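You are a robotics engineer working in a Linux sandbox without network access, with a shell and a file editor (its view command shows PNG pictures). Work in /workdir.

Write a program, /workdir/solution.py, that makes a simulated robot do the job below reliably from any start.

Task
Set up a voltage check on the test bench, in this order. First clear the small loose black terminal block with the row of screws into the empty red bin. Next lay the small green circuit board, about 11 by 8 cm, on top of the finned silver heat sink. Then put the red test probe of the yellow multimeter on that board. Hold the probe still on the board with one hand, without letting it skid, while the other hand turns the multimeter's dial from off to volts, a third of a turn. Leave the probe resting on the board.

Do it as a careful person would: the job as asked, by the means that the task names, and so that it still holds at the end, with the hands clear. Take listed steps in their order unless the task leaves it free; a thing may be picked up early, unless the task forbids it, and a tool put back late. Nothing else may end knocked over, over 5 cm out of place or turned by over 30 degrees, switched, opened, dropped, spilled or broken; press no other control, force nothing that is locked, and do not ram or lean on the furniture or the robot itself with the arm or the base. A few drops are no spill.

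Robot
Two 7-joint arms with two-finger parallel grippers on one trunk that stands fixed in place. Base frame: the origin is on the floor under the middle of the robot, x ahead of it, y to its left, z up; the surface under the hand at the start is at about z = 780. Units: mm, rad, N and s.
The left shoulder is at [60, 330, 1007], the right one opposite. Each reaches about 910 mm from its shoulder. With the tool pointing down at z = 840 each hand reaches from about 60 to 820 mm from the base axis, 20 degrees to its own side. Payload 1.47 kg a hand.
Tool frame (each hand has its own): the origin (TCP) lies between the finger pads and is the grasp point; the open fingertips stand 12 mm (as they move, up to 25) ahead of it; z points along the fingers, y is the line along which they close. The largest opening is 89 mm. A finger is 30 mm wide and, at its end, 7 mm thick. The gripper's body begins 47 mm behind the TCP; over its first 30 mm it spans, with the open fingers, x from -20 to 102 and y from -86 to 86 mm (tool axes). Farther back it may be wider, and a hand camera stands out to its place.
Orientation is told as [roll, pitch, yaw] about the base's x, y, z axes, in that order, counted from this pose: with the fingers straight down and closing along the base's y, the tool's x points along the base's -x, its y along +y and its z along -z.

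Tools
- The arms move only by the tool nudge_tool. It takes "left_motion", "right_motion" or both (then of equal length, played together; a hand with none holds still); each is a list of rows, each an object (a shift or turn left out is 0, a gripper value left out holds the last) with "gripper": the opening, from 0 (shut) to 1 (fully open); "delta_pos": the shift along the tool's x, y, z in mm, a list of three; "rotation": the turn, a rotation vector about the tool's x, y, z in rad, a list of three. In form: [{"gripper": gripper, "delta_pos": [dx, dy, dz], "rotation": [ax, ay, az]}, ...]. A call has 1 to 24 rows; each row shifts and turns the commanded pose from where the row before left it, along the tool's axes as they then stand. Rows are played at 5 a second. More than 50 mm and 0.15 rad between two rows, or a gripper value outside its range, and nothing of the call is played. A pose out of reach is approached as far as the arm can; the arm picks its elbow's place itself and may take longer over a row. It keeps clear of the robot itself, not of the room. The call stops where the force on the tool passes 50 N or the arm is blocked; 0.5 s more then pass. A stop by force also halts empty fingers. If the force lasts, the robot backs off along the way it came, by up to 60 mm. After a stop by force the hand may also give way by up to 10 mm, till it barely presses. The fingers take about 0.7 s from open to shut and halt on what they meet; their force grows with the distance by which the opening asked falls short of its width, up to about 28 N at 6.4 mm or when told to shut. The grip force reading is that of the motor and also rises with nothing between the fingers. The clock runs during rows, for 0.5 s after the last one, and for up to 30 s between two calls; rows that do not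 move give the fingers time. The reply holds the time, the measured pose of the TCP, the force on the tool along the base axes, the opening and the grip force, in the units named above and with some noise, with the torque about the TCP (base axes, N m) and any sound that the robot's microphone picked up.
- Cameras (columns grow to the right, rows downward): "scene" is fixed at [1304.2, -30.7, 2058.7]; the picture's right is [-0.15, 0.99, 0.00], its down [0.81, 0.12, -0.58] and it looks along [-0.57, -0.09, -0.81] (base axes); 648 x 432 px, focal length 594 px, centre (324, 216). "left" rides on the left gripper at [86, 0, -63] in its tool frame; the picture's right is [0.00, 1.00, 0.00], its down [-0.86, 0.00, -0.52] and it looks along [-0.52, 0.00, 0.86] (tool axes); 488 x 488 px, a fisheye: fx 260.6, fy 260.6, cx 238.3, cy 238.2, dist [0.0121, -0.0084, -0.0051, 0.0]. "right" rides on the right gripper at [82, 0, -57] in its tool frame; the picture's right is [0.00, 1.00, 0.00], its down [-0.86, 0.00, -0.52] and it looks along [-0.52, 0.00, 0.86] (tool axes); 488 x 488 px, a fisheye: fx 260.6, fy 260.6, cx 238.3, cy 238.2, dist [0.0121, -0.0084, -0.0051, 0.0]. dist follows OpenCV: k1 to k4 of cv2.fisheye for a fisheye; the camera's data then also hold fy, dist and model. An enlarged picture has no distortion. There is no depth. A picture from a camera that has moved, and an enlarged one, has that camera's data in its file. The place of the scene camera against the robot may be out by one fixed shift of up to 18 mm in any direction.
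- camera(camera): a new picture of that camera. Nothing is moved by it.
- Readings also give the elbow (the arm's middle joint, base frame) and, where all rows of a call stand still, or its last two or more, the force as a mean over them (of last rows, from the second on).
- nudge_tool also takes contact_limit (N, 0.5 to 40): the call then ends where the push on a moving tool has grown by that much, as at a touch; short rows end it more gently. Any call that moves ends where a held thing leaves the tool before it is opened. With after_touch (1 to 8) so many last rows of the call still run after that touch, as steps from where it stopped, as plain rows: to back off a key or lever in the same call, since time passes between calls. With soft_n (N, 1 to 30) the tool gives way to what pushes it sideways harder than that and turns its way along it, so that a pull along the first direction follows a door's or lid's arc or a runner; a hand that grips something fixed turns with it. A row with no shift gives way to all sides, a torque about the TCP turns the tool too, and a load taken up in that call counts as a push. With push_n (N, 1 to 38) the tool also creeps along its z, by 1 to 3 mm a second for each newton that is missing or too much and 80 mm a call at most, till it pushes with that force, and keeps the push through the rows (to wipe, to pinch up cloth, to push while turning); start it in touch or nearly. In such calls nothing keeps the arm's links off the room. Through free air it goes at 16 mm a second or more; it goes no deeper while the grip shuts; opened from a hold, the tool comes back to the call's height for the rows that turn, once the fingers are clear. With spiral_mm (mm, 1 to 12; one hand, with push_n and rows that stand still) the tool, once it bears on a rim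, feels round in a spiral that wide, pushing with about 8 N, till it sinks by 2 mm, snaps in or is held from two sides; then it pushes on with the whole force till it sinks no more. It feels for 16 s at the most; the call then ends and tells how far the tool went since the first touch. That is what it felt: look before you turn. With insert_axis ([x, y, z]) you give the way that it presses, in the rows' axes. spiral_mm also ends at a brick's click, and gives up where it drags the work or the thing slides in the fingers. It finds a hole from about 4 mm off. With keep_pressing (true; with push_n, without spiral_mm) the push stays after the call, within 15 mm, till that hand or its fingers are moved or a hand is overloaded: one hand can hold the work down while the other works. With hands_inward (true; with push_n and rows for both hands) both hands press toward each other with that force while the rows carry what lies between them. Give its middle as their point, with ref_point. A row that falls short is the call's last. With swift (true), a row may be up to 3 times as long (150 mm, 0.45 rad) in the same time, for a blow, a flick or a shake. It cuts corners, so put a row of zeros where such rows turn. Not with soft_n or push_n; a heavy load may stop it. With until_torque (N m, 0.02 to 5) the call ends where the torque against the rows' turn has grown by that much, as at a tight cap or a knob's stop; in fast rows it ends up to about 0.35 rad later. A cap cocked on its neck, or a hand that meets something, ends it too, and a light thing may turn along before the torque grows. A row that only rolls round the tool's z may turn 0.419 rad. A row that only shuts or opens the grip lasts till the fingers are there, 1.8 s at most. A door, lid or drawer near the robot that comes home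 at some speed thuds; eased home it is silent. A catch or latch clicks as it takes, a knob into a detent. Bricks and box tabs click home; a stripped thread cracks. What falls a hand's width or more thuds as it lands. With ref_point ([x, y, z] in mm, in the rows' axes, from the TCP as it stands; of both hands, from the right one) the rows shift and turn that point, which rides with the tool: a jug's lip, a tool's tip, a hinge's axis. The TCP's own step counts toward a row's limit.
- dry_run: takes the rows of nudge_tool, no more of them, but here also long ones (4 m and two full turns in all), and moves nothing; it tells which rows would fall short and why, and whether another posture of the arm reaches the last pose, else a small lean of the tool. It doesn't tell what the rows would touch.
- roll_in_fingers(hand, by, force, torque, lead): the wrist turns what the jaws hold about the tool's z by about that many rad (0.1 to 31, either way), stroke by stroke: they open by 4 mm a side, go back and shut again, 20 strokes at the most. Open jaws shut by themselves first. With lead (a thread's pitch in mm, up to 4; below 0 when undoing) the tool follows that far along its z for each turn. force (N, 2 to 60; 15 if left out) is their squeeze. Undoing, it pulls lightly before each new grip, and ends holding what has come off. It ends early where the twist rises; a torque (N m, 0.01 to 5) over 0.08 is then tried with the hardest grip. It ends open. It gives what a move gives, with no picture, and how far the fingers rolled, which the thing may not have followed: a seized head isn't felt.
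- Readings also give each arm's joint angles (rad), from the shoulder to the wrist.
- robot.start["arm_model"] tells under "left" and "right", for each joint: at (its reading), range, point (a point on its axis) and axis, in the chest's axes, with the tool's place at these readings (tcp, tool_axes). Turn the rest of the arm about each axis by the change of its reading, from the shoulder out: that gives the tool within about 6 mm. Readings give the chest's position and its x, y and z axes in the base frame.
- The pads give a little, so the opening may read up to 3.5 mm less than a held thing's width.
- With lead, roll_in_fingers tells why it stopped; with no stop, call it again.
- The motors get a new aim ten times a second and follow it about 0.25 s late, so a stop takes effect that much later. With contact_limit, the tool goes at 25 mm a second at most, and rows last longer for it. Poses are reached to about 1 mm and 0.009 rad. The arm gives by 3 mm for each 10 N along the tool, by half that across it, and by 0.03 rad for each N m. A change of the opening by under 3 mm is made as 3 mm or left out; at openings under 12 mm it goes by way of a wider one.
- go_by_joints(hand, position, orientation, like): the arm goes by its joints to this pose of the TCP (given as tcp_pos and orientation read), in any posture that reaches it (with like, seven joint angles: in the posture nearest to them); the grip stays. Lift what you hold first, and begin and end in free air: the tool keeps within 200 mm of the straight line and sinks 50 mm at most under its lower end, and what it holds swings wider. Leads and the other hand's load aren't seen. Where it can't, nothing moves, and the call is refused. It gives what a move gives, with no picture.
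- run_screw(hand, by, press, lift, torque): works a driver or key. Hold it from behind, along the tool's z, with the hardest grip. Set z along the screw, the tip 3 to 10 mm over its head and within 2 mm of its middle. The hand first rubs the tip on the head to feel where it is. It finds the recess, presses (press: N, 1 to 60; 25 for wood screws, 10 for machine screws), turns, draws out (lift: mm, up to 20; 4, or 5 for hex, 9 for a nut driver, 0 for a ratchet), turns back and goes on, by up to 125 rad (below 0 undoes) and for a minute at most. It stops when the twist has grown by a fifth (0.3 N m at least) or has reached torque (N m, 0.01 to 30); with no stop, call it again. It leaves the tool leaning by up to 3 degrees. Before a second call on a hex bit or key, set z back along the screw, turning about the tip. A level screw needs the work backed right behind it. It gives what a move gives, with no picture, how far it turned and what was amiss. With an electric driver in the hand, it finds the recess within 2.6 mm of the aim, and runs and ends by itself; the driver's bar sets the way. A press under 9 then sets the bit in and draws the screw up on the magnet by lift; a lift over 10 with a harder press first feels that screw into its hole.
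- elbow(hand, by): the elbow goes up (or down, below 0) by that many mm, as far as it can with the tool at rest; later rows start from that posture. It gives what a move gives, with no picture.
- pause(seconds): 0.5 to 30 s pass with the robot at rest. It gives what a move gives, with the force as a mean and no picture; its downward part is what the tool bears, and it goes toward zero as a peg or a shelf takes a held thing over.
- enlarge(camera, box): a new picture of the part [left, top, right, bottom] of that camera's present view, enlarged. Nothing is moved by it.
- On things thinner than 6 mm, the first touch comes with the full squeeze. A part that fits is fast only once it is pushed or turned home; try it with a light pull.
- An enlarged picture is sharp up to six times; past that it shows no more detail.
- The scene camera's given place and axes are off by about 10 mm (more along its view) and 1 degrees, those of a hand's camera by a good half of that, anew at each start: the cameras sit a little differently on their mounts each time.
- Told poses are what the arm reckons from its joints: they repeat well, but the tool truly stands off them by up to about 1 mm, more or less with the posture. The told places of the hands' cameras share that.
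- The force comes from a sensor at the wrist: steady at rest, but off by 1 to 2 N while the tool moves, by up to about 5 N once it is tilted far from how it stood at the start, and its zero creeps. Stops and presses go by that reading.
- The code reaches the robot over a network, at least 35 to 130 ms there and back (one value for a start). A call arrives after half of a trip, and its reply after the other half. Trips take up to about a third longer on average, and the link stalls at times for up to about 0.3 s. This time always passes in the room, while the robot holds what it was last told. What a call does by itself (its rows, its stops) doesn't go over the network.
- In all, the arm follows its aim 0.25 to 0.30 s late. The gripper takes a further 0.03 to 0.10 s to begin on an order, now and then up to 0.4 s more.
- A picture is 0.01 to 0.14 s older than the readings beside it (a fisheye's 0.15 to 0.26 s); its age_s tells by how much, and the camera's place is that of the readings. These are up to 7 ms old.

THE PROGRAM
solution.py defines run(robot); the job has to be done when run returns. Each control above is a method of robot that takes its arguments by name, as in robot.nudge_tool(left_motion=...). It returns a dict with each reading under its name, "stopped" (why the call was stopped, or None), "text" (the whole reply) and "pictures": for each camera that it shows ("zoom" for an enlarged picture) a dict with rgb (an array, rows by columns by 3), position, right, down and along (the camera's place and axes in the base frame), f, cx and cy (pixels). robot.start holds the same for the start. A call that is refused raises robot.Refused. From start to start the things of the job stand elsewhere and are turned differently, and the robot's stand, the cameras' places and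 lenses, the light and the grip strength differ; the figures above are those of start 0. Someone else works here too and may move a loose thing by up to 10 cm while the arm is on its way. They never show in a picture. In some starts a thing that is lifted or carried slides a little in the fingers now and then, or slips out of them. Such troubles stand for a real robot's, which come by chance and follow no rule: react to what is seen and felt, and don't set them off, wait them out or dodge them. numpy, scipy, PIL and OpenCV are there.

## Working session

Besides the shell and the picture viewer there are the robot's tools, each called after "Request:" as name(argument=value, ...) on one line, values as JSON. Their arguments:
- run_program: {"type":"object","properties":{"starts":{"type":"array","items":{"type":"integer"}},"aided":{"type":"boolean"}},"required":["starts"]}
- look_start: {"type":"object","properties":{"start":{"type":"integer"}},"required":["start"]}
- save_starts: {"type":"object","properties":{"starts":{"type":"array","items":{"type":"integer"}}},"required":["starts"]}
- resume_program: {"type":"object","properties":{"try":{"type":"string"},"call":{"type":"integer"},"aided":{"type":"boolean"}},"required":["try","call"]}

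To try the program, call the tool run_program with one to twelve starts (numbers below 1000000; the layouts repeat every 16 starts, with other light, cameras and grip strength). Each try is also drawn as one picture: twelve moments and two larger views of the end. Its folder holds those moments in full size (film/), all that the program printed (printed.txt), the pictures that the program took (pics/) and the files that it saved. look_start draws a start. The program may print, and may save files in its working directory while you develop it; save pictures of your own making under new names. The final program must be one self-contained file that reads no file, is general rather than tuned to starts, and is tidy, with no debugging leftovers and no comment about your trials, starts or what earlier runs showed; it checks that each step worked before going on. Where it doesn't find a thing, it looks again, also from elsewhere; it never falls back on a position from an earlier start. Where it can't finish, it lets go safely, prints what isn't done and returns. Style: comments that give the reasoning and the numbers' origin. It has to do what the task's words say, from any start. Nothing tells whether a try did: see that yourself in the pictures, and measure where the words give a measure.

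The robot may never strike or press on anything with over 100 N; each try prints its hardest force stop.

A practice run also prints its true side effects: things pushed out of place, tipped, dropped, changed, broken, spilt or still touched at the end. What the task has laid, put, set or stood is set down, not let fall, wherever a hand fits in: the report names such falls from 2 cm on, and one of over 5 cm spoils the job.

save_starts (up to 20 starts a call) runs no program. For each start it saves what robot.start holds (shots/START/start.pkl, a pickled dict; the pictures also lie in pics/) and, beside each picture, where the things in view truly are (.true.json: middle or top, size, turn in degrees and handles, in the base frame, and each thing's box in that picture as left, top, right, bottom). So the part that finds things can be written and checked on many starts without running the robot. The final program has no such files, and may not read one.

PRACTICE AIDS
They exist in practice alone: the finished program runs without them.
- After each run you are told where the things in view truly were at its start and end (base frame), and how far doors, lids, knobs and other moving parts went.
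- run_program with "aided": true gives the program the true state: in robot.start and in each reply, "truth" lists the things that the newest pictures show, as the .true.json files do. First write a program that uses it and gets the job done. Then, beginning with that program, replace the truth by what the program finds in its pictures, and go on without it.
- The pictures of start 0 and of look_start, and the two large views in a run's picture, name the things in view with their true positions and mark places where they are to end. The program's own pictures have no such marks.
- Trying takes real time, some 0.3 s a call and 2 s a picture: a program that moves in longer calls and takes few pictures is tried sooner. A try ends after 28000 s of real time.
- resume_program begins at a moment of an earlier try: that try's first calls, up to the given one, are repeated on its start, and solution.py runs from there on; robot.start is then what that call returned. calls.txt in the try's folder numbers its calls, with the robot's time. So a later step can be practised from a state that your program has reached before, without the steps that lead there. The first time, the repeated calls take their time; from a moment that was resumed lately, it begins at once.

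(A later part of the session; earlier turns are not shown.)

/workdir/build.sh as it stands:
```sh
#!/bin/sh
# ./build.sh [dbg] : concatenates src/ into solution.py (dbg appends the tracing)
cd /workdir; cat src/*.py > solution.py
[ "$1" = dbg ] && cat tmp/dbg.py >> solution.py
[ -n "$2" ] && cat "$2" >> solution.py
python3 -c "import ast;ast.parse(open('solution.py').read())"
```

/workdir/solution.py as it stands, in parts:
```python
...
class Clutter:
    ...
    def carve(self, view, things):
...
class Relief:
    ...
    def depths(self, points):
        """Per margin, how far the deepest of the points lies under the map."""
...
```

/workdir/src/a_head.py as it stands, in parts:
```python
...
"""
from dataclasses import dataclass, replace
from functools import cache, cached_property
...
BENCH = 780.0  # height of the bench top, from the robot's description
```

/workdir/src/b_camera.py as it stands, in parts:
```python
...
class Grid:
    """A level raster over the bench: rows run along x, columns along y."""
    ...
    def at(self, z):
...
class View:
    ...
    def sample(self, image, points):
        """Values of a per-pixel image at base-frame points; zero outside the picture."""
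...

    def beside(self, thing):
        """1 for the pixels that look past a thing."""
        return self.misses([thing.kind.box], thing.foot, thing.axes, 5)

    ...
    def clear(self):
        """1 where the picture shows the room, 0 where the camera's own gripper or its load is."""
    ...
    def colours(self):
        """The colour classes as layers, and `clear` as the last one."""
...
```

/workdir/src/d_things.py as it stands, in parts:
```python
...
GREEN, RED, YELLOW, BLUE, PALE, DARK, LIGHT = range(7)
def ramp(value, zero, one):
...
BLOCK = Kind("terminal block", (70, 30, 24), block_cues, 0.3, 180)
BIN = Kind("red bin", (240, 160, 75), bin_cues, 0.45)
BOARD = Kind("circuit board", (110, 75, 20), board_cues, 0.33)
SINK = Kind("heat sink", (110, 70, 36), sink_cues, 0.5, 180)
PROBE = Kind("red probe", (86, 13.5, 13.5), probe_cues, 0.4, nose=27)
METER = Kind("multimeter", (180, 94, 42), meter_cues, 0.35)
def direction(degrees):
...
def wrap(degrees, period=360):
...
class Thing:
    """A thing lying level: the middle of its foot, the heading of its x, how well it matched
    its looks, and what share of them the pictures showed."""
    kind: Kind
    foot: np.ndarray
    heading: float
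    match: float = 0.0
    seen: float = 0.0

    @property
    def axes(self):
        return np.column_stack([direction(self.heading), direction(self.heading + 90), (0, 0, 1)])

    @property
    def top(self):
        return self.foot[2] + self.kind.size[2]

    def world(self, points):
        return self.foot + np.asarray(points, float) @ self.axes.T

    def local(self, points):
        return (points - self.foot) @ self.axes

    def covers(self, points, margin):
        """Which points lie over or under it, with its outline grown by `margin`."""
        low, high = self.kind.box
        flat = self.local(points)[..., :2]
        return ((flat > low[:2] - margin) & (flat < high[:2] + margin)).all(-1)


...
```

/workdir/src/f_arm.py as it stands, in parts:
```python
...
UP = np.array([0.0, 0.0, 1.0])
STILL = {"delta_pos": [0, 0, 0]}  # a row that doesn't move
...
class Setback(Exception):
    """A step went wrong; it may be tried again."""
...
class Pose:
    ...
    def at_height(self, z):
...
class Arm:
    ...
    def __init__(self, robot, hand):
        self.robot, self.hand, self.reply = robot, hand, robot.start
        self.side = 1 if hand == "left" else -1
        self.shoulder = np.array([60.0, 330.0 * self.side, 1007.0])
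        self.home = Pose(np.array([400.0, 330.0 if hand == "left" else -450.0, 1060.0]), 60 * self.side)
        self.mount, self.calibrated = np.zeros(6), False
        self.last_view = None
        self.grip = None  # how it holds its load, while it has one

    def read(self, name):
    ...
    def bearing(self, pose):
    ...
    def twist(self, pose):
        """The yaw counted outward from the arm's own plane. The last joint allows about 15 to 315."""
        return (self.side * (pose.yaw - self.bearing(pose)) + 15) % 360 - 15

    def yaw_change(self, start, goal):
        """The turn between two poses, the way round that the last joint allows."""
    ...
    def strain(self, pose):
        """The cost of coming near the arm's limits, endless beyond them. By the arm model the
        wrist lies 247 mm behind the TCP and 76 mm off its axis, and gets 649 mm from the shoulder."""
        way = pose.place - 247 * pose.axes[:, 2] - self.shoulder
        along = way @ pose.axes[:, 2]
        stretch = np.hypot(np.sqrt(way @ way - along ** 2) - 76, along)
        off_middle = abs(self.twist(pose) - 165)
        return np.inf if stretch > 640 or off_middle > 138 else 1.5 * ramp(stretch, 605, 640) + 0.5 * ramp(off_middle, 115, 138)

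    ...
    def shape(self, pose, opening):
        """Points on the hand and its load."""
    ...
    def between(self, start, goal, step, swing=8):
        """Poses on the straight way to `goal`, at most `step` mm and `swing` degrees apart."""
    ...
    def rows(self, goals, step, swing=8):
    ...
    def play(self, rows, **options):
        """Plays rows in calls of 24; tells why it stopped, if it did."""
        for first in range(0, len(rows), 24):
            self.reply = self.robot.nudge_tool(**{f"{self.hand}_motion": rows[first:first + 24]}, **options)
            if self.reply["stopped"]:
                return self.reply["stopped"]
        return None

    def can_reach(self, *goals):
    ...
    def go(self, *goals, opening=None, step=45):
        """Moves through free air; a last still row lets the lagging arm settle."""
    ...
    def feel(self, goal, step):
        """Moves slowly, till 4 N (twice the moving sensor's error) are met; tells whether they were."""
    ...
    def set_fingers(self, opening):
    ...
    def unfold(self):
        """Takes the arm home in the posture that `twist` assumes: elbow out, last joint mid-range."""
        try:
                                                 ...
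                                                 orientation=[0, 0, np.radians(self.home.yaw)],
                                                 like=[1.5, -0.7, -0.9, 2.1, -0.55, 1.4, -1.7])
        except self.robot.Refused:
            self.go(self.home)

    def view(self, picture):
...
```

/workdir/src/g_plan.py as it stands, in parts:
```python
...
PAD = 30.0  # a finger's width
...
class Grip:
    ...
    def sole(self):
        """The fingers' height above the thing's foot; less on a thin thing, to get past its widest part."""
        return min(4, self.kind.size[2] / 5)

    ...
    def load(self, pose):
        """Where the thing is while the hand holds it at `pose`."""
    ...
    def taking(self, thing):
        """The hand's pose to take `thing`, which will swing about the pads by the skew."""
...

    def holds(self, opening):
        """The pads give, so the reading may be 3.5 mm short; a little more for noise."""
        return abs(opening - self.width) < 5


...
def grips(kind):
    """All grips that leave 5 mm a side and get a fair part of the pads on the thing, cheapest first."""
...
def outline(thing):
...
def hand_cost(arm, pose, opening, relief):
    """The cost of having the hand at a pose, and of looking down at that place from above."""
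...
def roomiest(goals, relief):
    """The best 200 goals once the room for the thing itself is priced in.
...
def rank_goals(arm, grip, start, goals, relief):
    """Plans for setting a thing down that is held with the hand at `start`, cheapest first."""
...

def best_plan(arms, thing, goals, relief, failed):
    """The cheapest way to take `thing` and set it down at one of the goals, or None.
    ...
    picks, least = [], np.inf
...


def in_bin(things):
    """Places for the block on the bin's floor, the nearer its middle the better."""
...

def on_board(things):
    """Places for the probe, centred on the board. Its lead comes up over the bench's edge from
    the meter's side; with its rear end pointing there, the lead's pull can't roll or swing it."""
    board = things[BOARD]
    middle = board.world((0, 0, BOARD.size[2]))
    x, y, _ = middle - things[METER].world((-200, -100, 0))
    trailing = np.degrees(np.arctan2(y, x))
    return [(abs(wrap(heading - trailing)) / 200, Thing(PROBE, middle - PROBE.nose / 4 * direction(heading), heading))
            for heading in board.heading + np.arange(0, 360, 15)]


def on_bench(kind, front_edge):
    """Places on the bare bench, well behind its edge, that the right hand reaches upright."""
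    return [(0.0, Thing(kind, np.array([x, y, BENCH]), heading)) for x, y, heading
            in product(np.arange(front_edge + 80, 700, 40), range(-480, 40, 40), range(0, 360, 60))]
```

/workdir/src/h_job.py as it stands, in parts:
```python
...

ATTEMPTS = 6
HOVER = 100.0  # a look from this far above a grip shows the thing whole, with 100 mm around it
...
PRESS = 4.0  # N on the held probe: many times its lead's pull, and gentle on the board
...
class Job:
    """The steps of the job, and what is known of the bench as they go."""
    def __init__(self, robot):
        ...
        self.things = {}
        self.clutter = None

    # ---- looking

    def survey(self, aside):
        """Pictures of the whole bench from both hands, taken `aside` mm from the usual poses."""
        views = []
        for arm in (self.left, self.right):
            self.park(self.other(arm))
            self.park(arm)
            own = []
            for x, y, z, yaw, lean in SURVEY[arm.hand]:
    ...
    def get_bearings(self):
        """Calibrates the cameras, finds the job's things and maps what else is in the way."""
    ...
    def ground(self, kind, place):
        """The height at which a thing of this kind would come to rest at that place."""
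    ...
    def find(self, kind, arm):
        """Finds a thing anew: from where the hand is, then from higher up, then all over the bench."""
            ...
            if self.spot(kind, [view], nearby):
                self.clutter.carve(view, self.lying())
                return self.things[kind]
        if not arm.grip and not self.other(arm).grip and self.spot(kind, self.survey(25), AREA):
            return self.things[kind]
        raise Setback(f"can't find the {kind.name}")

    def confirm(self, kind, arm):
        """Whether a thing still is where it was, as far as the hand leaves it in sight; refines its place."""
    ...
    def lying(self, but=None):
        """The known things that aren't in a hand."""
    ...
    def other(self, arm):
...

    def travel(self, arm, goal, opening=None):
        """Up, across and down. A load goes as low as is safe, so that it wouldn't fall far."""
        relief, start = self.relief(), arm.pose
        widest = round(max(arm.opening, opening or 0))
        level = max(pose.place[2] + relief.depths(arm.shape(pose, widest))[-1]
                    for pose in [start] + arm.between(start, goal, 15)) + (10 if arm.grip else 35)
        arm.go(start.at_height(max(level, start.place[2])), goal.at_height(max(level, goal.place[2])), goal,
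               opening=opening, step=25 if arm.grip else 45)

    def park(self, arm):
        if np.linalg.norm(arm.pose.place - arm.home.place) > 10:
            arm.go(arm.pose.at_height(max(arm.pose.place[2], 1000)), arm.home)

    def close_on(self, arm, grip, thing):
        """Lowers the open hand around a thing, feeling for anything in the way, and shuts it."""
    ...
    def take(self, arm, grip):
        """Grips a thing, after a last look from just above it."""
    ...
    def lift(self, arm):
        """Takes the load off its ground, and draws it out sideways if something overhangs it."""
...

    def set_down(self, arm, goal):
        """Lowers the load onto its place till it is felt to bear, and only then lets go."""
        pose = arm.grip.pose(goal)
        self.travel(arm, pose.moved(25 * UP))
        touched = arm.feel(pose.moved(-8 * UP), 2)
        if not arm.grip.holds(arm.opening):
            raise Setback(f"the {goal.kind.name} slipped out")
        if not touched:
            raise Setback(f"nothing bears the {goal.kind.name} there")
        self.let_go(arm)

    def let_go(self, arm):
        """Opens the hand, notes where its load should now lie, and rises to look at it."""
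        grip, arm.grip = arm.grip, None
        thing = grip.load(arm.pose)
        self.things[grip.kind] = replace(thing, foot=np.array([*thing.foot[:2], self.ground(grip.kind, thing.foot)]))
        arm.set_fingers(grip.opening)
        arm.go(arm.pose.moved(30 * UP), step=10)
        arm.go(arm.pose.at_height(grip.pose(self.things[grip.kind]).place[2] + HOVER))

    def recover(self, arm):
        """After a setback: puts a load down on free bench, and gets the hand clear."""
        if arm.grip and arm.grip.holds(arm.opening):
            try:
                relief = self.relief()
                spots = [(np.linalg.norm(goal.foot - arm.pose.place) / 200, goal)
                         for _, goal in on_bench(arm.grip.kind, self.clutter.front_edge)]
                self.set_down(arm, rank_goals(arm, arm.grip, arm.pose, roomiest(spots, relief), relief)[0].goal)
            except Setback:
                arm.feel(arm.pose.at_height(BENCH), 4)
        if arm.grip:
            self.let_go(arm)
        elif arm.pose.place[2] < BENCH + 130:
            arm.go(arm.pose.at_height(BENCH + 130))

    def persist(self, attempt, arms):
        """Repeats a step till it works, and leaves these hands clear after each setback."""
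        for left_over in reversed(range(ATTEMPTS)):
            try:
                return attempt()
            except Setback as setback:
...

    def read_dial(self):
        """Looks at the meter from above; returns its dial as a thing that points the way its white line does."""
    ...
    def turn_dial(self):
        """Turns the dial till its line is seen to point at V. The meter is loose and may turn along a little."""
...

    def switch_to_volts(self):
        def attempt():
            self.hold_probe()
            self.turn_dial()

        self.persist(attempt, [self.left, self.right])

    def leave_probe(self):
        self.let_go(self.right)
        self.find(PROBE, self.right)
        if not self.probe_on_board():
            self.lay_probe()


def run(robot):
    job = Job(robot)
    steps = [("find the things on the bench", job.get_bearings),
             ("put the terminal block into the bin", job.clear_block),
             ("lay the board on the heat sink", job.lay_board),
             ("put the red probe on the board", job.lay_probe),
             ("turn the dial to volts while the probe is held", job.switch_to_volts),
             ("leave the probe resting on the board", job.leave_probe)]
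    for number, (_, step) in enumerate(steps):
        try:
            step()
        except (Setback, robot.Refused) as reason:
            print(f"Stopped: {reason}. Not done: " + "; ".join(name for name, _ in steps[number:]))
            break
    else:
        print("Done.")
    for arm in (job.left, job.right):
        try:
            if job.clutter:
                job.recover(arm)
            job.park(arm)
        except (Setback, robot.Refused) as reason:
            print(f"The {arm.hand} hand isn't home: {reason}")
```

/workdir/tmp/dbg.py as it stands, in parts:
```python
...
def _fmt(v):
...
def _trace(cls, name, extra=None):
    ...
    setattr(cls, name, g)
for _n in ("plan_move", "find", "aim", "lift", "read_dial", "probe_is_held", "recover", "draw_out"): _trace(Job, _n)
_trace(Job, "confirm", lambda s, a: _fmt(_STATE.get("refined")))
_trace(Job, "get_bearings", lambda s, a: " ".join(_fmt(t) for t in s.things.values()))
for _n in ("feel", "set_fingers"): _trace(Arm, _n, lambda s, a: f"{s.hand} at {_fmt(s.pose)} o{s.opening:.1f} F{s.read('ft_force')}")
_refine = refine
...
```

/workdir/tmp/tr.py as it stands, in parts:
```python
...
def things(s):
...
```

View /workdir/tmp/m.png

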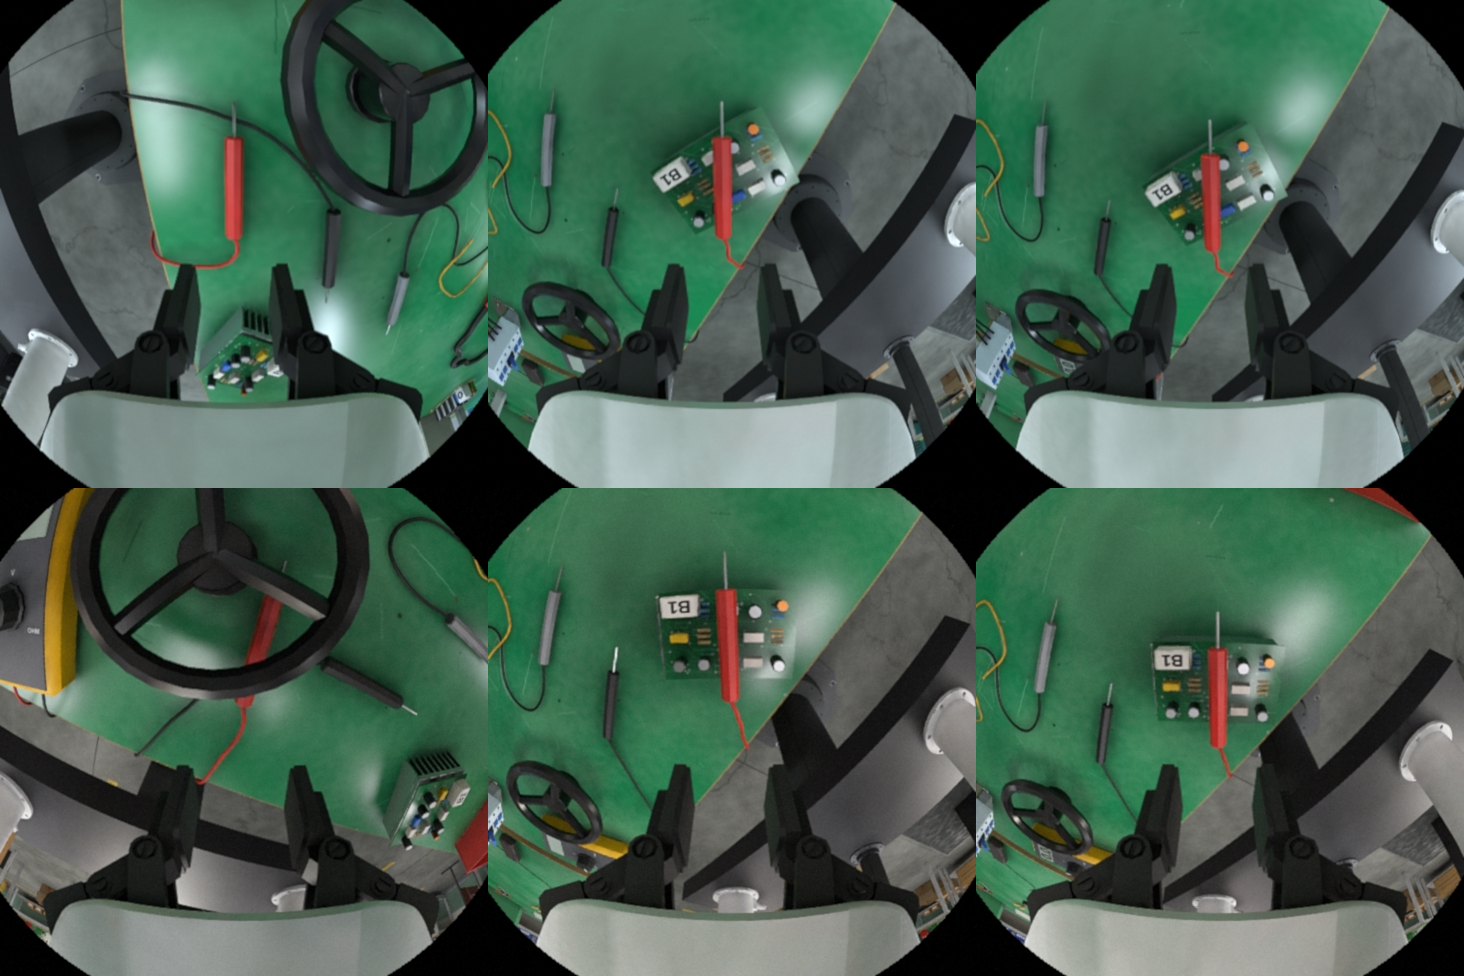

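```bash
cd /workdir && cp -r src src_v1 && python3 - <<'E'
import re
def sub(path, old, new):
    s=open(path).read(); assert s.count(old)==1, (path, old[:60], s.count(old)); open(path,'w').write(s.replace(old,new))
A='src/f_arm.py'
sub(A,'''np.array([400.0, 330.0 if hand == "left" else -450.0, 1060.0])''','''np.array([460.0, 350.0 if hand == "left" else -480.0, 1060.0])''')
sub(A,'''        """The yaw counted outward from the arm's own plane. The last joint allows about 15 to 315."""
        return (self.side * (pose.yaw - self.bearing(pose)) + 15) % 360 - 15''','''        """The yaw counted outward from the arm's own plane. The last joint allows 5 to 355
        with the elbow up, and some 30 less as the elbow swings out."""
        return self.side * (pose.yaw - self.bearing(pose)) % 360''')
sub(A,'''        off_middle = abs(self.twist(pose) - 165)
        return np.inf if stretch > 640 or off_middle > 138 else 1.5 * ramp(stretch, 605, 640) + 0.5 * ramp(off_middle, 115, 138)''','''        off_middle = abs(self.twist(pose) - 175)
        if stretch > 640 or off_middle > 150:
            return np.inf
        return 1.5 * ramp(stretch, 605, 640) + 0.5 * ramp(off_middle, 125, 150)''')
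sub(A,'''            if self.reply["stopped"]:
                return self.reply["stopped"]
''','''            if "left the tool" in (self.reply["stopped"] or ""):
                raise Setback(f"something slipped from the {self.hand} hand")
            if self.reply["stopped"]:
                return self.reply["stopped"]
''')
sub(A,'''        """Takes the arm home in the posture that `twist` assumes: elbow out, last joint mid-range."""''','''        """Takes the arm home with its elbow up, where all joints are far from their ends."""''')
sub(A,'''like=[1.5, -0.7, -0.9, 2.1, -0.55, 1.4, -1.7])
        except self.robot.Refused:
            self.go(self.home)
''','''like=[0, -0.2, 0, 1.9, 0, 1.5, -2.1])
        except self.robot.Refused:
            self.go(self.home)

    def park(self):
        """Up and home. The elbow drifts outward as the arm works; from there a long reach
        would run the shoulder's first joint to its end, so it is put back."""
        if np.linalg.norm(self.pose.place - self.home.place) > 10:
            self.go(self.pose.at_height(max(self.pose.place[2], 1000)), self.home)
            if abs(self.read("joint angles")[2]) > 0.5:
                self.unfold()
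''')
D='src/d_things.py'
sub(D,'''    its looks, and what share of them the pictures showed."""''','''    its looks, what share of them the pictures showed, and points of its lead, if it has one."""''')
sub(D,'''    seen: float = 0.0
''','''    seen: float = 0.0
    lead: np.ndarray = None
''')
open(D,'a').write('''

def lead_near(probe, view, red_bin):
    """Points of the red lead, 1.5 mm apart, within 80 mm of the probe's middle."""
    points = Grid(probe.foot[:2] - 80, probe.foot[:2] + 80, 1.5).at(probe.foot[2] + 5)
    red = view.colours[..., RED] * view.clear * view.beside(red_bin) * view.beside(probe, 2)
    return points[view.sample(red, points) > 0.5]
''')
B='src/b_camera.py'
sub(B,'def beside(self, thing):','def beside(self, thing, margin=5):')
sub(B,'thing.foot, thing.axes, 5)','thing.foot, thing.axes, margin)')
G='src/g_plan.py'
sub(G,'self.kind.size[2] / 5)','self.kind.size[2] / 4)')
sub(G,'''    def holds(self, opening):''','''    def tangle(self, thing):
        """The cost of getting the thing's lead between the jaws, or less so under a finger.
        A pinched lead springs out sooner or later and flicks the thing along."""
        if thing.lead is None:
            return 0.0
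        along, across, _ = np.abs((thing.lead - thing.world(self.shift * direction(self.turn)))
                                  @ replace(thing, heading=thing.heading + self.turn + self.skew).axes).T
        weights = ramp(along, PAD / 2 + 8, PAD / 2) * ramp(across, self.opening / 2 + 12, self.width / 2 + 5)
        return min(6.0, weights[across > self.width / 2].sum() / 5)

    def holds(self, opening):''')
s=open(G).read()
a=s.index('def best_plan'); b=s.index('def in_bin')
s=s[:a]+'''def best_plans(arms, thing, goals, relief, failed):
    """The ten cheapest ways to take `thing` and set it down at one of the goals.
    Grips like those of the `failed` plans cost extra."""
    picks, least = [], np.inf
    for grip, arm in product(grips(thing.kind), arms):
        if grip.price > least + 4:
            break
        cost = grip.price + grip.tangle(thing) + hand_cost(arm, grip.taking(thing), grip.opening, relief)
        cost += sum(1.5 for old in failed if (old.arm, old.grip.turn, old.grip.shift) == (arm, grip.turn, grip.shift))
        picks.append((cost, arm, grip))
        least = min(least, cost)
    goals, plans = roomiest(goals, relief), []
    for cost, arm, grip in sorted(picks, key=lambda pick: pick[0])[:40]:
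        if cost >= min((plan.cost for plan in plans), default=np.inf) + 1:
            break
        start = grip.taking(thing)
        for plan in rank_goals(arm, grip, start, goals, relief)[:2]:
            # A goal's heading also tells the way round to it; the other way would wind a lead about the fingers.
            wound = abs(arm.yaw_change(start, grip.pose(plan.goal)) - plan.goal.heading + thing.heading) > 180
            plans.append(replace(plan, cost=cost + plan.cost + 3 * (wound and thing.kind is PROBE)))
    return sorted((plan for plan in plans if np.isfinite(plan.cost)), key=lambda plan: plan.cost)[:10]


'''+s[b:]
a=s.index('def on_board')
s=s[:a]+'''def on_board(things):
    """Places for the probe, centred on the board. Its lead comes up over the bench's edge from
    the meter's side; with its rear end pointing there, the lead's pull can't roll or swing it."""
    board = things[BOARD]
    middle = board.world((0, 0, BOARD.size[2]))
    trailing = trailing_heading(things, middle)
    return [(abs(turn) / 200, Thing(PROBE, middle - PROBE.nose / 4 * direction(trailing + turn), trailing + turn))
            for turn in range(-120, 121, 15)]


def trailing_heading(things, place):
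    """The heading at which the probe would trail its lead at that place. It is counted on from
    the present one so that the rear end swings toward the side where the lead now runs."""
    probe = things[PROBE]
    ways = [place - things[METER].world((-200, -100, 0))]
    if probe.lead is not None and len(probe.lead):
        back = probe.world((-PROBE.size[0] / 2, 0, 0)) - probe.lead
        ways.insert(0, back[np.linalg.norm(back, axis=1).argmax()])
    heading = probe.heading
    for x, y, _ in ways:
        heading += wrap(np.degrees(np.arctan2(y, x)) - heading)
    return heading


def on_bench(things, kind, front_edge):
    """Places on the bare bench, well behind its edge, that the right hand reaches upright."""
    places = [np.array([x, y, BENCH]) for x, y in product(np.arange(front_edge + 80, 700, 40), range(-480, 40, 40))]
    if kind is PROBE:
        return [(abs(turn) / 200, Thing(kind, place, trailing_heading(things, place) + turn))
                for place, turn in product(places, range(-60, 61, 30))]
    return [(0.0, Thing(kind, place, heading)) for place, heading in product(places, range(0, 360, 60))]
'''
open(G,'w').write(s)

H='src/h_job.py'
s=open(H).read()
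s=s.replace('ATTEMPTS = 6','ATTEMPTS = 8  # for each step')
s=s.replace('''            self.park(self.other(arm))
            self.park(arm)
''','''            self.other(arm).park()
            arm.park()
''')
s=s.replace('''        self.clutter = None

    # ---- looking''','''        self.clutter = None
        self.failed = []  # plans whose grip didn't take
        self.dropped = set()  # kinds that left the hand without being set down
        self.at_volts = False

    # ---- looking''')
s=s.replace('''                self.clutter.carve(view, self.lying())
                return self.things[kind]
''','''                self.clutter.carve(view, self.lying())
                if kind is PROBE:
                    self.things[kind] = replace(self.things[kind], lead=lead_near(self.things[kind], view, self.things[BIN]))
                return self.things[kind]
''')
a=s.index('    def travel'); b=s.index('    def close_on')
s=s[:a]+'''    def travel(self, arm, goal, opening=None):
        """Goes straight, but rises over what is in the way. A load stays low, so that it wouldn't fall far."""
        relief, start = self.relief(), arm.pose
        step, headroom = (25, 12) if arm.grip else (45, 35)
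        way = [start] + arm.between(start, goal, step)
        widest = round(max(arm.opening, opening or 0))
        needed = [pose.place[2] + max(0, relief.depths(arm.shape(pose, widest))[-1] + headroom) for pose in way]
        needed = ndimage.maximum_filter1d(needed, 3)  # a row early and late, as the arm cuts corners
        heights = np.minimum(np.maximum.accumulate(needed), np.maximum.accumulate(needed[::-1])[::-1])
        arm.go(*(pose.at_height(z) for pose, z in zip(way, heights)), goal, opening=opening, step=step)

'''+s[b:]
a=s.index('    def set_down'); 
s=s[:a]+'''    def set_down(self, arm, goal):
        """Lowers the load onto its place till it is felt to bear, and only then lets go."""
        pose = arm.grip.pose(goal)
        self.travel(arm, pose.moved(25 * UP))
        touched = arm.feel(pose.moved(-8 * UP), 2)
        if not arm.grip.holds(arm.opening):
            raise Setback(f"the {goal.kind.name} slipped out")
        if not touched or arm.pose.place[2] > pose.place[2] + 15:
            raise Setback(f"the {goal.kind.name} doesn't come to rest at the height it should")
        self.dropped.discard(goal.kind)
        self.let_go(arm)

    def let_go(self, arm):
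        """Opens the hand, notes where its load should now lie, and rises to look at it."""
        grip, arm.grip = arm.grip, None
        thing = grip.load(arm.pose)
        self.things[grip.kind] = replace(thing, foot=np.array([*thing.foot[:2], self.ground(grip.kind, thing.foot)]))
        arm.set_fingers(grip.opening)
        arm.go(arm.pose.moved(30 * UP), step=10)
        arm.go(arm.pose.at_height(max(arm.pose.place[2], grip.pose(self.things[grip.kind]).place[2] + HOVER)))

    def recover(self, arm):
        """After a setback: puts a load down on free bench, and gets the hand clear."""
        if arm.grip and arm.grip.holds(arm.opening):
            try:
                relief = self.relief()
                spots = [(price + np.linalg.norm(goal.foot - arm.pose.place) / 200, goal)
                         for price, goal in on_bench(self.things, arm.grip.kind, self.clutter.front_edge)]
                self.set_down(arm, rank_goals(arm, arm.grip, arm.pose, roomiest(spots, relief), relief)[0].goal)
            except Setback:
                if arm.grip and arm.grip.holds(arm.opening):
                    arm.feel(arm.pose.at_height(BENCH), 4)
        if arm.grip:
            self.dropped.add(arm.grip.kind)
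            self.let_go(arm)
        elif arm.pose.place[2] < BENCH + 130:
            arm.go(arm.pose.at_height(BENCH + 130))

    # ---- putting one thing on another

    def first_workable(self, plans, thing):
        """The first of these plans that the robot itself finds within reach, or None."""
        for plan in plans:
            start, end = plan.grip.taking(thing), plan.grip.pose(plan.goal)
            self.other(plan.arm).park()
            if plan.arm.can_reach(start.moved(90 * UP), start, start.moved(90 * UP), end.moved(90 * UP), end):
                return plan
        return None

    def plan_move(self, kind, goals, arms):
        """Plans a move, and tells whether it is direct. Where no one grip suits both ends,
        it plans a stop on free bench instead."""
        thing, relief = self.things[kind], self.relief(but=kind)
        failed = [plan for plan in self.failed if plan.grip.kind is kind]
        plan = self.first_workable(best_plans(arms, thing, goals(self.things), relief, failed), thing)
        if not plan or plan.cost > 5:
            stops = best_plans(arms, thing, on_bench(self.things, kind, self.clutter.front_edge), relief, failed)
            stop = self.first_workable([stop for stop in stops if not plan or stop.cost < plan.cost - 2], thing)
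            if stop:
                return stop, False
        if not plan:
            raise Setback(f"no hand reaches the {kind.name}")
        return plan, True

    def aim(self, arm, base, goals, goal):
        """Stops short of the goal, where the load doesn't hide its base, and checks that the base hasn't moved."""
        for _ in range(3):
            pose, old = arm.grip.pose(goal), self.things[base]
            self.travel(arm, pose.moved(80 * direction(pose.yaw) + (old.top + 30 - goal.foot[2]) * UP))
            if not self.confirm(base, arm):
                self.find(base, arm)
            new = self.things[base]
            if new.foot[2] != old.foot[2]:
                break
            if np.linalg.norm(new.foot - old.foot) < 20 and abs(wrap(new.heading - old.heading, base.period)) < 10:
                return replace(goal, foot=goal.foot + new.foot - old.foot)
            relief = self.relief()
            plan = rank_goals(arm, arm.grip, arm.pose, roomiest(goals(self.things), relief), relief)[0]
            if plan.cost > 6:
                break
            goal = plan.goal
        raise Setback(f"the {base.name} was moved to where this grip can't follow")

    def move(self, kind, base, goals, arms):
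        """Moves a thing onto or into its base, and looks where it has come to lie."""
        # The plan from afar tells from where to look; the plan after that look is the one to follow.
        plan, direct = self.plan_move(kind, goals, arms)
        for _ in range(3):
            arm, old = plan.arm, self.things[kind]
            self.travel(arm, plan.grip.taking(old).moved(HOVER * UP), plan.grip.opening)
            moved = np.linalg.norm(self.find(kind, arm).foot - old.foot) > 15
            plan, direct = self.plan_move(kind, goals, arms if moved else [arm])
            if not moved:
                break
        arm = plan.arm
        # What fell into its place is set down anew, where the hand has room for that.
        if self.in_place(kind) and (kind not in self.dropped or plan.cost > 4):
            self.dropped.discard(kind)
            return
        self.failed.append(plan)
        self.take(arm, plan.grip)
        self.failed.pop()
        self.lift(arm)
        self.set_down(arm, self.aim(arm, base, goals, plan.goal) if direct else plan.goal)
        self.find(kind, arm)

    def in_place(self, kind):
        """Whether a thing was last seen, and not just supposed, where the job wants it."""
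        thing, sink, board = self.things[kind], self.things[SINK], self.things[BOARD]
        if kind is BLOCK:
            there = self.things[BIN].covers(outline(thing), 0).all()
        elif kind is BOARD:
            there = thing.foot[2] == sink.top and np.linalg.norm((thing.foot - sink.foot)[:2]) < 15
        else:
            there = thing.foot[2] == board.top and board.covers(thing.foot, -18)
        return there and thing.match > 0

    # ---- the voltage check

    def hold_probe(self):
        """The right hand grips the probe as it lies; returns its pose before it pressed, or
        None if the probe turns out not to be on the board."""
        arm = self.right
        self.left.park()

        def best_grip():
            probe, relief = self.things[PROBE], self.relief(but=PROBE)
            return min((grip for grip in grips(PROBE) if not grip.lean and not grip.skew),
                       key=lambda grip: (grip.price + grip.tangle(probe) + hand_cost(arm, grip.pose(probe), grip.opening, relief)
                                         + abs(arm.yaw_change(arm.pose, grip.pose(probe))) / 250))

        grip = best_grip()
        self.travel(arm, grip.pose(self.things[PROBE]).moved(HOVER * UP), grip.opening)
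        self.find(PROBE, arm)
        if not self.in_place(PROBE):
            raise Setback("the probe has left the board")
        self.take(arm, best_grip())

    def probe_is_held(self):
        """Whether the right hand still has the probe, at the height of the board."""
        arm = self.right
        arm.reply = self.robot.pause(seconds=0.5)
        return arm.grip.holds(arm.opening) and abs(arm.grip.load(arm.pose).foot[2] - self.things[BOARD].top) < 4

''' + s[s.index('    def read_dial'):s.index('    def switch_to_volts')] + '''    def switch_to_volts(self):
        """Presses the probe onto the board with the right hand for as long as the left one is at the dial."""
        arm = self.right
        self.hold_probe()
        resting = arm.pose
        try:
            if arm.play([STILL] * 10, push_n=PRESS, keep_pressing=True) or not self.probe_is_held():
                raise Setback("the probe doesn't bear on the board")
            self.turn_dial()
            self.at_volts = True
        finally:
            # The press goes first, or the opening fingers would land on the board and drag it.
            # The arm's aim lies deeper than its reading by its give, 0.3 mm for each newton.
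            arm.play(arm.rows([resting.moved(0.3 * PRESS * UP)], 1) + [STILL])
            self.let_go(arm)
        self.find(PROBE, arm)

    # ---- the whole

    def to_do(self):
        """The steps that aren't done, in their order, each with the way to do it."""
        def settled(kind):
            return self.clutter and self.in_place(kind) and kind not in self.dropped

        steps = [("put the terminal block into the bin", settled(BLOCK), lambda: self.move(BLOCK, BIN, in_bin, [self.right])),
                 ("lay the board on the heat sink", settled(BOARD), lambda: self.move(BOARD, SINK, on_sink, [self.right])),
                 ("leave the red probe on the board", settled(PROBE),
                  lambda: self.move(PROBE, BOARD, on_board, [self.right, self.left])),
                 ("turn the dial to volts while the probe is held", self.at_volts, self.switch_to_volts)]
        return [(name, step) for name, done, step in steps if not done]

    def work(self):
        """Always tries the first step that isn't done, so what has come undone is done again."""
        self.get_bearings()
        tries = Counter()
        while self.to_do():
            name, step = self.to_do()[0]
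            tries[name] += 1
            if tries[name] > ATTEMPTS:
                raise Setback(f"{ATTEMPTS} tries didn't {name}")
            try:
                step()
            except (Setback, self.robot.Refused) as setback:
                print("Setback:", setback)
                for arm in (self.left, self.right):
                    self.recover(arm)


def run(robot):
    job = Job(robot)
    try:
        job.work()
    except (Setback, robot.Refused) as reason:
        print("Stopped:", reason)
    finally:
        for arm in (job.left, job.right):
            try:
                job.recover(arm)
                arm.park()
            except (Setback, robot.Refused) as reason:
                print(f"The {arm.hand} hand isn't home: {reason}")
    print("Not done: " + "; ".join(name for name, _ in job.to_do()) if job.to_do() else "Done.")
'''
s=s.replace('''        """The right hand grips the probe as it lies; returns its pose before it pressed, or
        None if the probe turns out not to be on the board."""''','''        """The right hand grips the probe as it lies on the board, clear of its lead."""''')
open(H,'w').write(s)
sub('src/a_head.py','from dataclasses','from collections import Counter\nfrom dataclasses')
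E
sed -i 's/"recover", "draw_out")/"draw_out")/' tmp/dbg.py
python3 - <<'E'
s=open('/workdir/tmp/dbg.py').read()
s=s.replace('''_trace(Job, "confirm"''','''_trace(Arm, "unfold", lambda s, a: s.hand)
_trace(Job, "confirm"''')
s=s.replace('''f"{s.hand} at {_fmt(s.pose)} o{s.opening:.1f} F{s.read('ft_force')}"''','''f"{s.hand} at {_fmt(s.pose)} o{s.opening:.1f} F{s.read('ft_force')} j3={s.read('joint angles')[2]:.1f}"''')
open('/workdir/tmp/dbg.py','w').write(s)
E
./build.sh dbg; python3 -m pyflakes solution.py 2>/dev/null | head
```

```text
(no output)
```

Request:
run_program(starts=[48,51,55,56], aided=true)

```text
start 48: the program ran to its end; ended at 255 s after 145 calls; force stops 0; side effects: none; picture: runs/013_start48/film.png
truly, at the start (base frame, mm): terminal block middle [778.0, -232.0, 792.0], turned 146.0 degrees; red reject bin top [507.0, -589.0, 784.0], turned 97.0 degrees; control board middle [620.0, -260.0, 790.0], turned 0.0 degrees; heat sink middle [504.0, -211.0, 798.0], turned -2.0 degrees; test probe middle [408.0, -184.0, 787.0], turned 103.0 degrees; multimeter dial middle [463.0, 221.0, 833.0], turned to 0.0 degrees (shut 0.0, open 240.0); load bank handwheel middle [540.0, 83.0, 828.0], turned to 0.0 degrees (shut 0.0, open 180.0); test probe middle [514.0, -76.0, 787.0], turned -85.0 degrees
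truly, at the end (base frame, mm): terminal block middle [509.0, -588.0, 796.0], turned 127.0 degrees; red reject bin top [507.0, -589.0, 784.0], turned 97.0 degrees; control board middle [505.0, -212.0, 826.0], turned 89.0 degrees; heat sink middle [504.0, -211.0, 798.0], turned -2.0 degrees; test probe middle [493.0, -196.0, 842.0], turned 123.0 degrees; multimeter dial middle [464.0, 221.0, 833.0], turned to 119.4 degrees (shut 0.0, open 240.0); parts bin middle [507.0, -589.0, 817.0], turned 97.0 degrees; multimeter middle [478.0, 224.0, 800.0], turned -79.0 degrees; load bank handwheel middle [540.0, 83.0, 828.0], turned to 0.0 degrees (shut 0.0, open 180.0); bit case middle [680.0, 505.0, 794.0], turned -85.0 degrees; probe lead middle [366.0, 118.0, 693.0]
truly, parts that move: multimeter dial turns from 0 (shut) to 240 (open) degrees: 0 at the start, 0 to 119.4 on the way, 119.4 at the end; load bank handwheel turns from 0 (shut) to 180 (open) degrees: 0 at the start, 0 to 0 on the way, 0 at the end; bench breaker lever turns from 0 (shut) to 60 (open) degrees: 60 at the start, 60 to 60 on the way, 60 at the end; circuit breaker lever turns from 0 (shut) to 50 (open) degrees: -0 at the start, -0 to -0 on the way, -0 at the end
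Setback: something slipped from the right hand
Setback: the red probe slipped out
Done.
t=255 calls=145 pics=35

start 51: the program ran to its end; ended at 206 s after 109 calls; force stops 0; side effects: none; picture: runs/013_start51/film.png
truly, at the start (base frame, mm): terminal block middle [779.0, -365.0, 792.0], turned -11.0 degrees; red reject bin top [545.0, -496.0, 784.0], turned 70.0 degrees; control board middle [640.0, -217.0, 790.0], turned -2.0 degrees; heat sink middle [459.0, -196.0, 798.0], turned -105.0 degrees; test probe middle [686.0, 130.0, 787.0], turned 20.0 degrees; multimeter dial middle [463.0, 270.0, 833.0], turned to 0.0 degrees (shut 0.0, open 240.0); load bank handwheel middle [540.0, 133.0, 828.0], turned to 0.0 degrees (shut 0.0, open 180.0); multimeter middle [478.0, 274.0, 800.0], turned -78.0 degrees; test probe middle [514.0, -26.0, 787.0], turned -85.0 degrees; bench breaker lever middle [650.0, 296.0, 877.0], turned to 60.0 degrees (shut 0.0, open 60.0); probe lead middle [390.0, 159.0, 693.0]; probe lead middle [367.0, 169.0, 693.0]; parts bin middle [545.0, -496.0, 817.0], turned 70.0 degrees; scope probe middle [618.0, -106.0, 787.0], turned -82.0 degrees
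truly, at the end (base frame, mm): terminal block middle [546.0, -501.0, 796.0], turned 70.0 degrees; red reject bin top [545.0, -496.0, 784.0], turned 70.0 degrees; control board middle [458.0, -196.0, 826.0], turned -15.0 degrees; heat sink middle [459.0, -196.0, 798.0], turned -105.0 degrees; test probe middle [460.0, -203.0, 843.0], turned -64.0 degrees; multimeter dial middle [461.0, 269.0, 833.0], turned to 119.5 degrees (shut 0.0, open 240.0); bench breaker lever middle [650.0, 296.0, 877.0], turned to 60.0 degrees (shut 0.0, open 60.0); parts bin middle [545.0, -496.0, 817.0], turned 70.0 degrees; multimeter middle [476.0, 272.0, 800.0], turned -78.0 degrees; load bank handwheel middle [540.0, 133.0, 828.0], turned to 0.0 degrees (shut 0.0, open 180.0); bit case middle [680.0, 555.0, 794.0], turned -85.0 degrees; probe lead middle [367.0, 168.0, 692.0]
truly, parts that move: multimeter dial turns from 0 (shut) to 240 (open) degrees: 0 at the start, 0 to 120 on the way, 119.5 at the end; load bank handwheel turns from 0 (shut) to 180 (open) degrees: 0 at the start, 0 to 0 on the way, 0 at the end; bench breaker lever turns from 0 (shut) to 60 (open) degrees: 60 at the start, 60 to 60 on the way, 60 at the end; meter box range dial turns from 0 (shut) to 240 (open) degrees: 0 at the start, 0 to 0 on the way, 0 at the end; meter box power switch turns from 0 (shut) to 60 (open) degrees: 60 at the start, 60 to 60 on the way, 60 at the end
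Done.
t=206 calls=109 pics=28

start 55: the program ran to its end; ended at 197 s after 107 calls; force stops 0; side effects: none; picture: runs/013_start55/film.png
truly, at the start (base frame, mm): terminal block middle [572.0, -349.0, 792.0], turned 3.0 degrees; red reject bin top [456.0, -554.0, 784.0], turned 43.0 degrees; control board middle [620.0, -260.0, 790.0], turned 0.0 degrees; heat sink middle [439.0, -221.0, 798.0], turned 159.0 degrees; test probe middle [711.0, 79.0, 787.0], turned 34.0 degrees; multimeter dial middle [463.0, 220.0, 833.0], turned to 0.0 degrees (shut 0.0, open 240.0); load bank handwheel middle [540.0, 83.0, 828.0], turned to 0.0 degrees (shut 0.0, open 180.0); test probe middle [514.0, -76.0, 787.0], turned -85.0 degrees; multimeter middle [478.0, 224.0, 800.0], turned -78.0 degrees; probe lead middle [401.0, 99.0, 705.0]; bench breaker lever middle [650.0, 246.0, 877.0], turned to 60.0 degrees (shut 0.0, open 60.0); probe lead middle [368.0, 119.0, 693.0]; scope probe middle [618.0, -156.0, 787.0], turned -82.0 degrees; parts bin middle [456.0, -554.0, 817.0], turned 43.0 degrees; scope lead middle [803.0, -12.0, 919.0]
truly, at the end (base frame, mm): terminal block middle [452.0, -561.0, 796.0], turned -47.0 degrees; red reject bin top [456.0, -554.0, 784.0], turned 43.0 degrees; control board middle [439.0, -221.0, 826.0], turned 69.0 degrees; heat sink middle [439.0, -221.0, 798.0], turned 159.0 degrees; test probe middle [440.0, -228.0, 843.0], turned -58.0 degrees; multimeter dial middle [462.0, 219.0, 833.0], turned to 118.0 degrees (shut 0.0, open 240.0); parts bin middle [456.0, -554.0, 817.0], turned 43.0 degrees; multimeter middle [476.0, 222.0, 800.0], turned -80.0 degrees; load bank handwheel middle [540.0, 83.0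, 828.0], turned to 0.0 degrees (shut 0.0, open 180.0); bit case middle [680.0, 505.0, 794.0], turned -85.0 degrees; probe lead middle [367.0, 117.0, 692.0]
truly, parts that move: multimeter dial turns from 0 (shut) to 240 (open) degrees: 0 at the start, 0 to 118.1 on the way, 118 at the end; load bank handwheel turns from 0 (shut) to 180 (open) degrees: 0 at the start, 0 to 0 on the way, 0 at the end; bench breaker lever turns from 0 (shut) to 60 (open) degrees: 60 at the start, 60 to 60 on the way, 60 at the end; meter box range dial turns from 0 (shut) to 240 (open) degrees: 0 at the start, 0 to 0 on the way, 0 at the end; meter box power switch turns from 0 (shut) to 60 (open) degrees: 60 at the start, 60 to 60 on the way, 60 at the end
Done.
t=197 calls=107 pics=28

start 56: the program ran to its end; ended at 224 s after 118 calls; force stops 1, the hardest at 50 N; side effects: none; picture: runs/013_start56/film.png
truly, at the start (base frame, mm): terminal block middle [770.0, -223.0, 792.0], turned -177.0 degrees; red reject bin top [534.0, -514.0, 784.0], turned -82.0 degrees; control board middle [620.0, -210.0, 790.0], turned 0.0 degrees; heat sink middle [419.0, -185.0, 798.0], turned -43.0 degrees; test probe middle [635.0, 176.0, 787.0], turned 94.0 degrees; multimeter dial middle [463.0, 270.0, 833.0], turned to 0.0 degrees (shut 0.0, open 240.0); load bank handwheel middle [540.0, 133.0, 828.0], turned to 0.0 degrees (shut 0.0, open 180.0); multimeter middle [478.0, 274.0, 800.0], turned -78.0 degrees; test probe middle [514.0, -26.0, 787.0], turned -85.0 degrees; bench breaker lever middle [650.0, 296.0, 877.0], turned to 60.0 degrees (shut 0.0, open 60.0); probe lead middle [400.0, 156.0, 705.0]; probe lead middle [368.0, 169.0, 693.0]
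truly, at the end (base frame, mm): terminal block middle [533.0, -509.0, 796.0], turned 98.0 degrees; red reject bin top [534.0, -514.0, 784.0], turned -82.0 degrees; control board middle [419.0, -187.0, 826.0], turned 47.0 degrees; heat sink middle [419.0, -185.0, 798.0], turned -43.0 degrees; test probe middle [425.0, -188.0, 843.0], turned 5.0 degrees; multimeter dial middle [464.0, 270.0, 833.0], turned to 118.7 degrees (shut 0.0, open 240.0); parts bin middle [534.0, -514.0, 817.0], turned -82.0 degrees; multimeter middle [478.0, 273.0, 800.0], turned -79.0 degrees; load bank handwheel middle [540.0, 133.0, 828.0], turned to 0.4 degrees (shut 0.0, open 180.0); bit case middle [680.0, 555.0, 794.0], turned -85.0 degrees; probe lead middle [366.0, 168.0, 693.0]
truly, parts that move: multimeter dial turns from 0 (shut) to 240 (open) degrees: 0 at the start, 0 to 118.8 on the way, 118.7 at the end; load bank handwheel turns from 0 (shut) to 180 (open) degrees: 0 at the start, 0 to 0.4 on the way, 0.4 at the end; bench breaker lever turns from 0 (shut) to 60 (open) degrees: 60 at the start, 60 to 60 on the way, 60 at the end
Setback: the left arm didn't get where it should (stopped in row 3 (left hand): the force on the tool passed its limit at 50 N (the readings are from after the stop); the commanded pose is now the measured one)
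Done.
t=224 calls=118 pics=29
```

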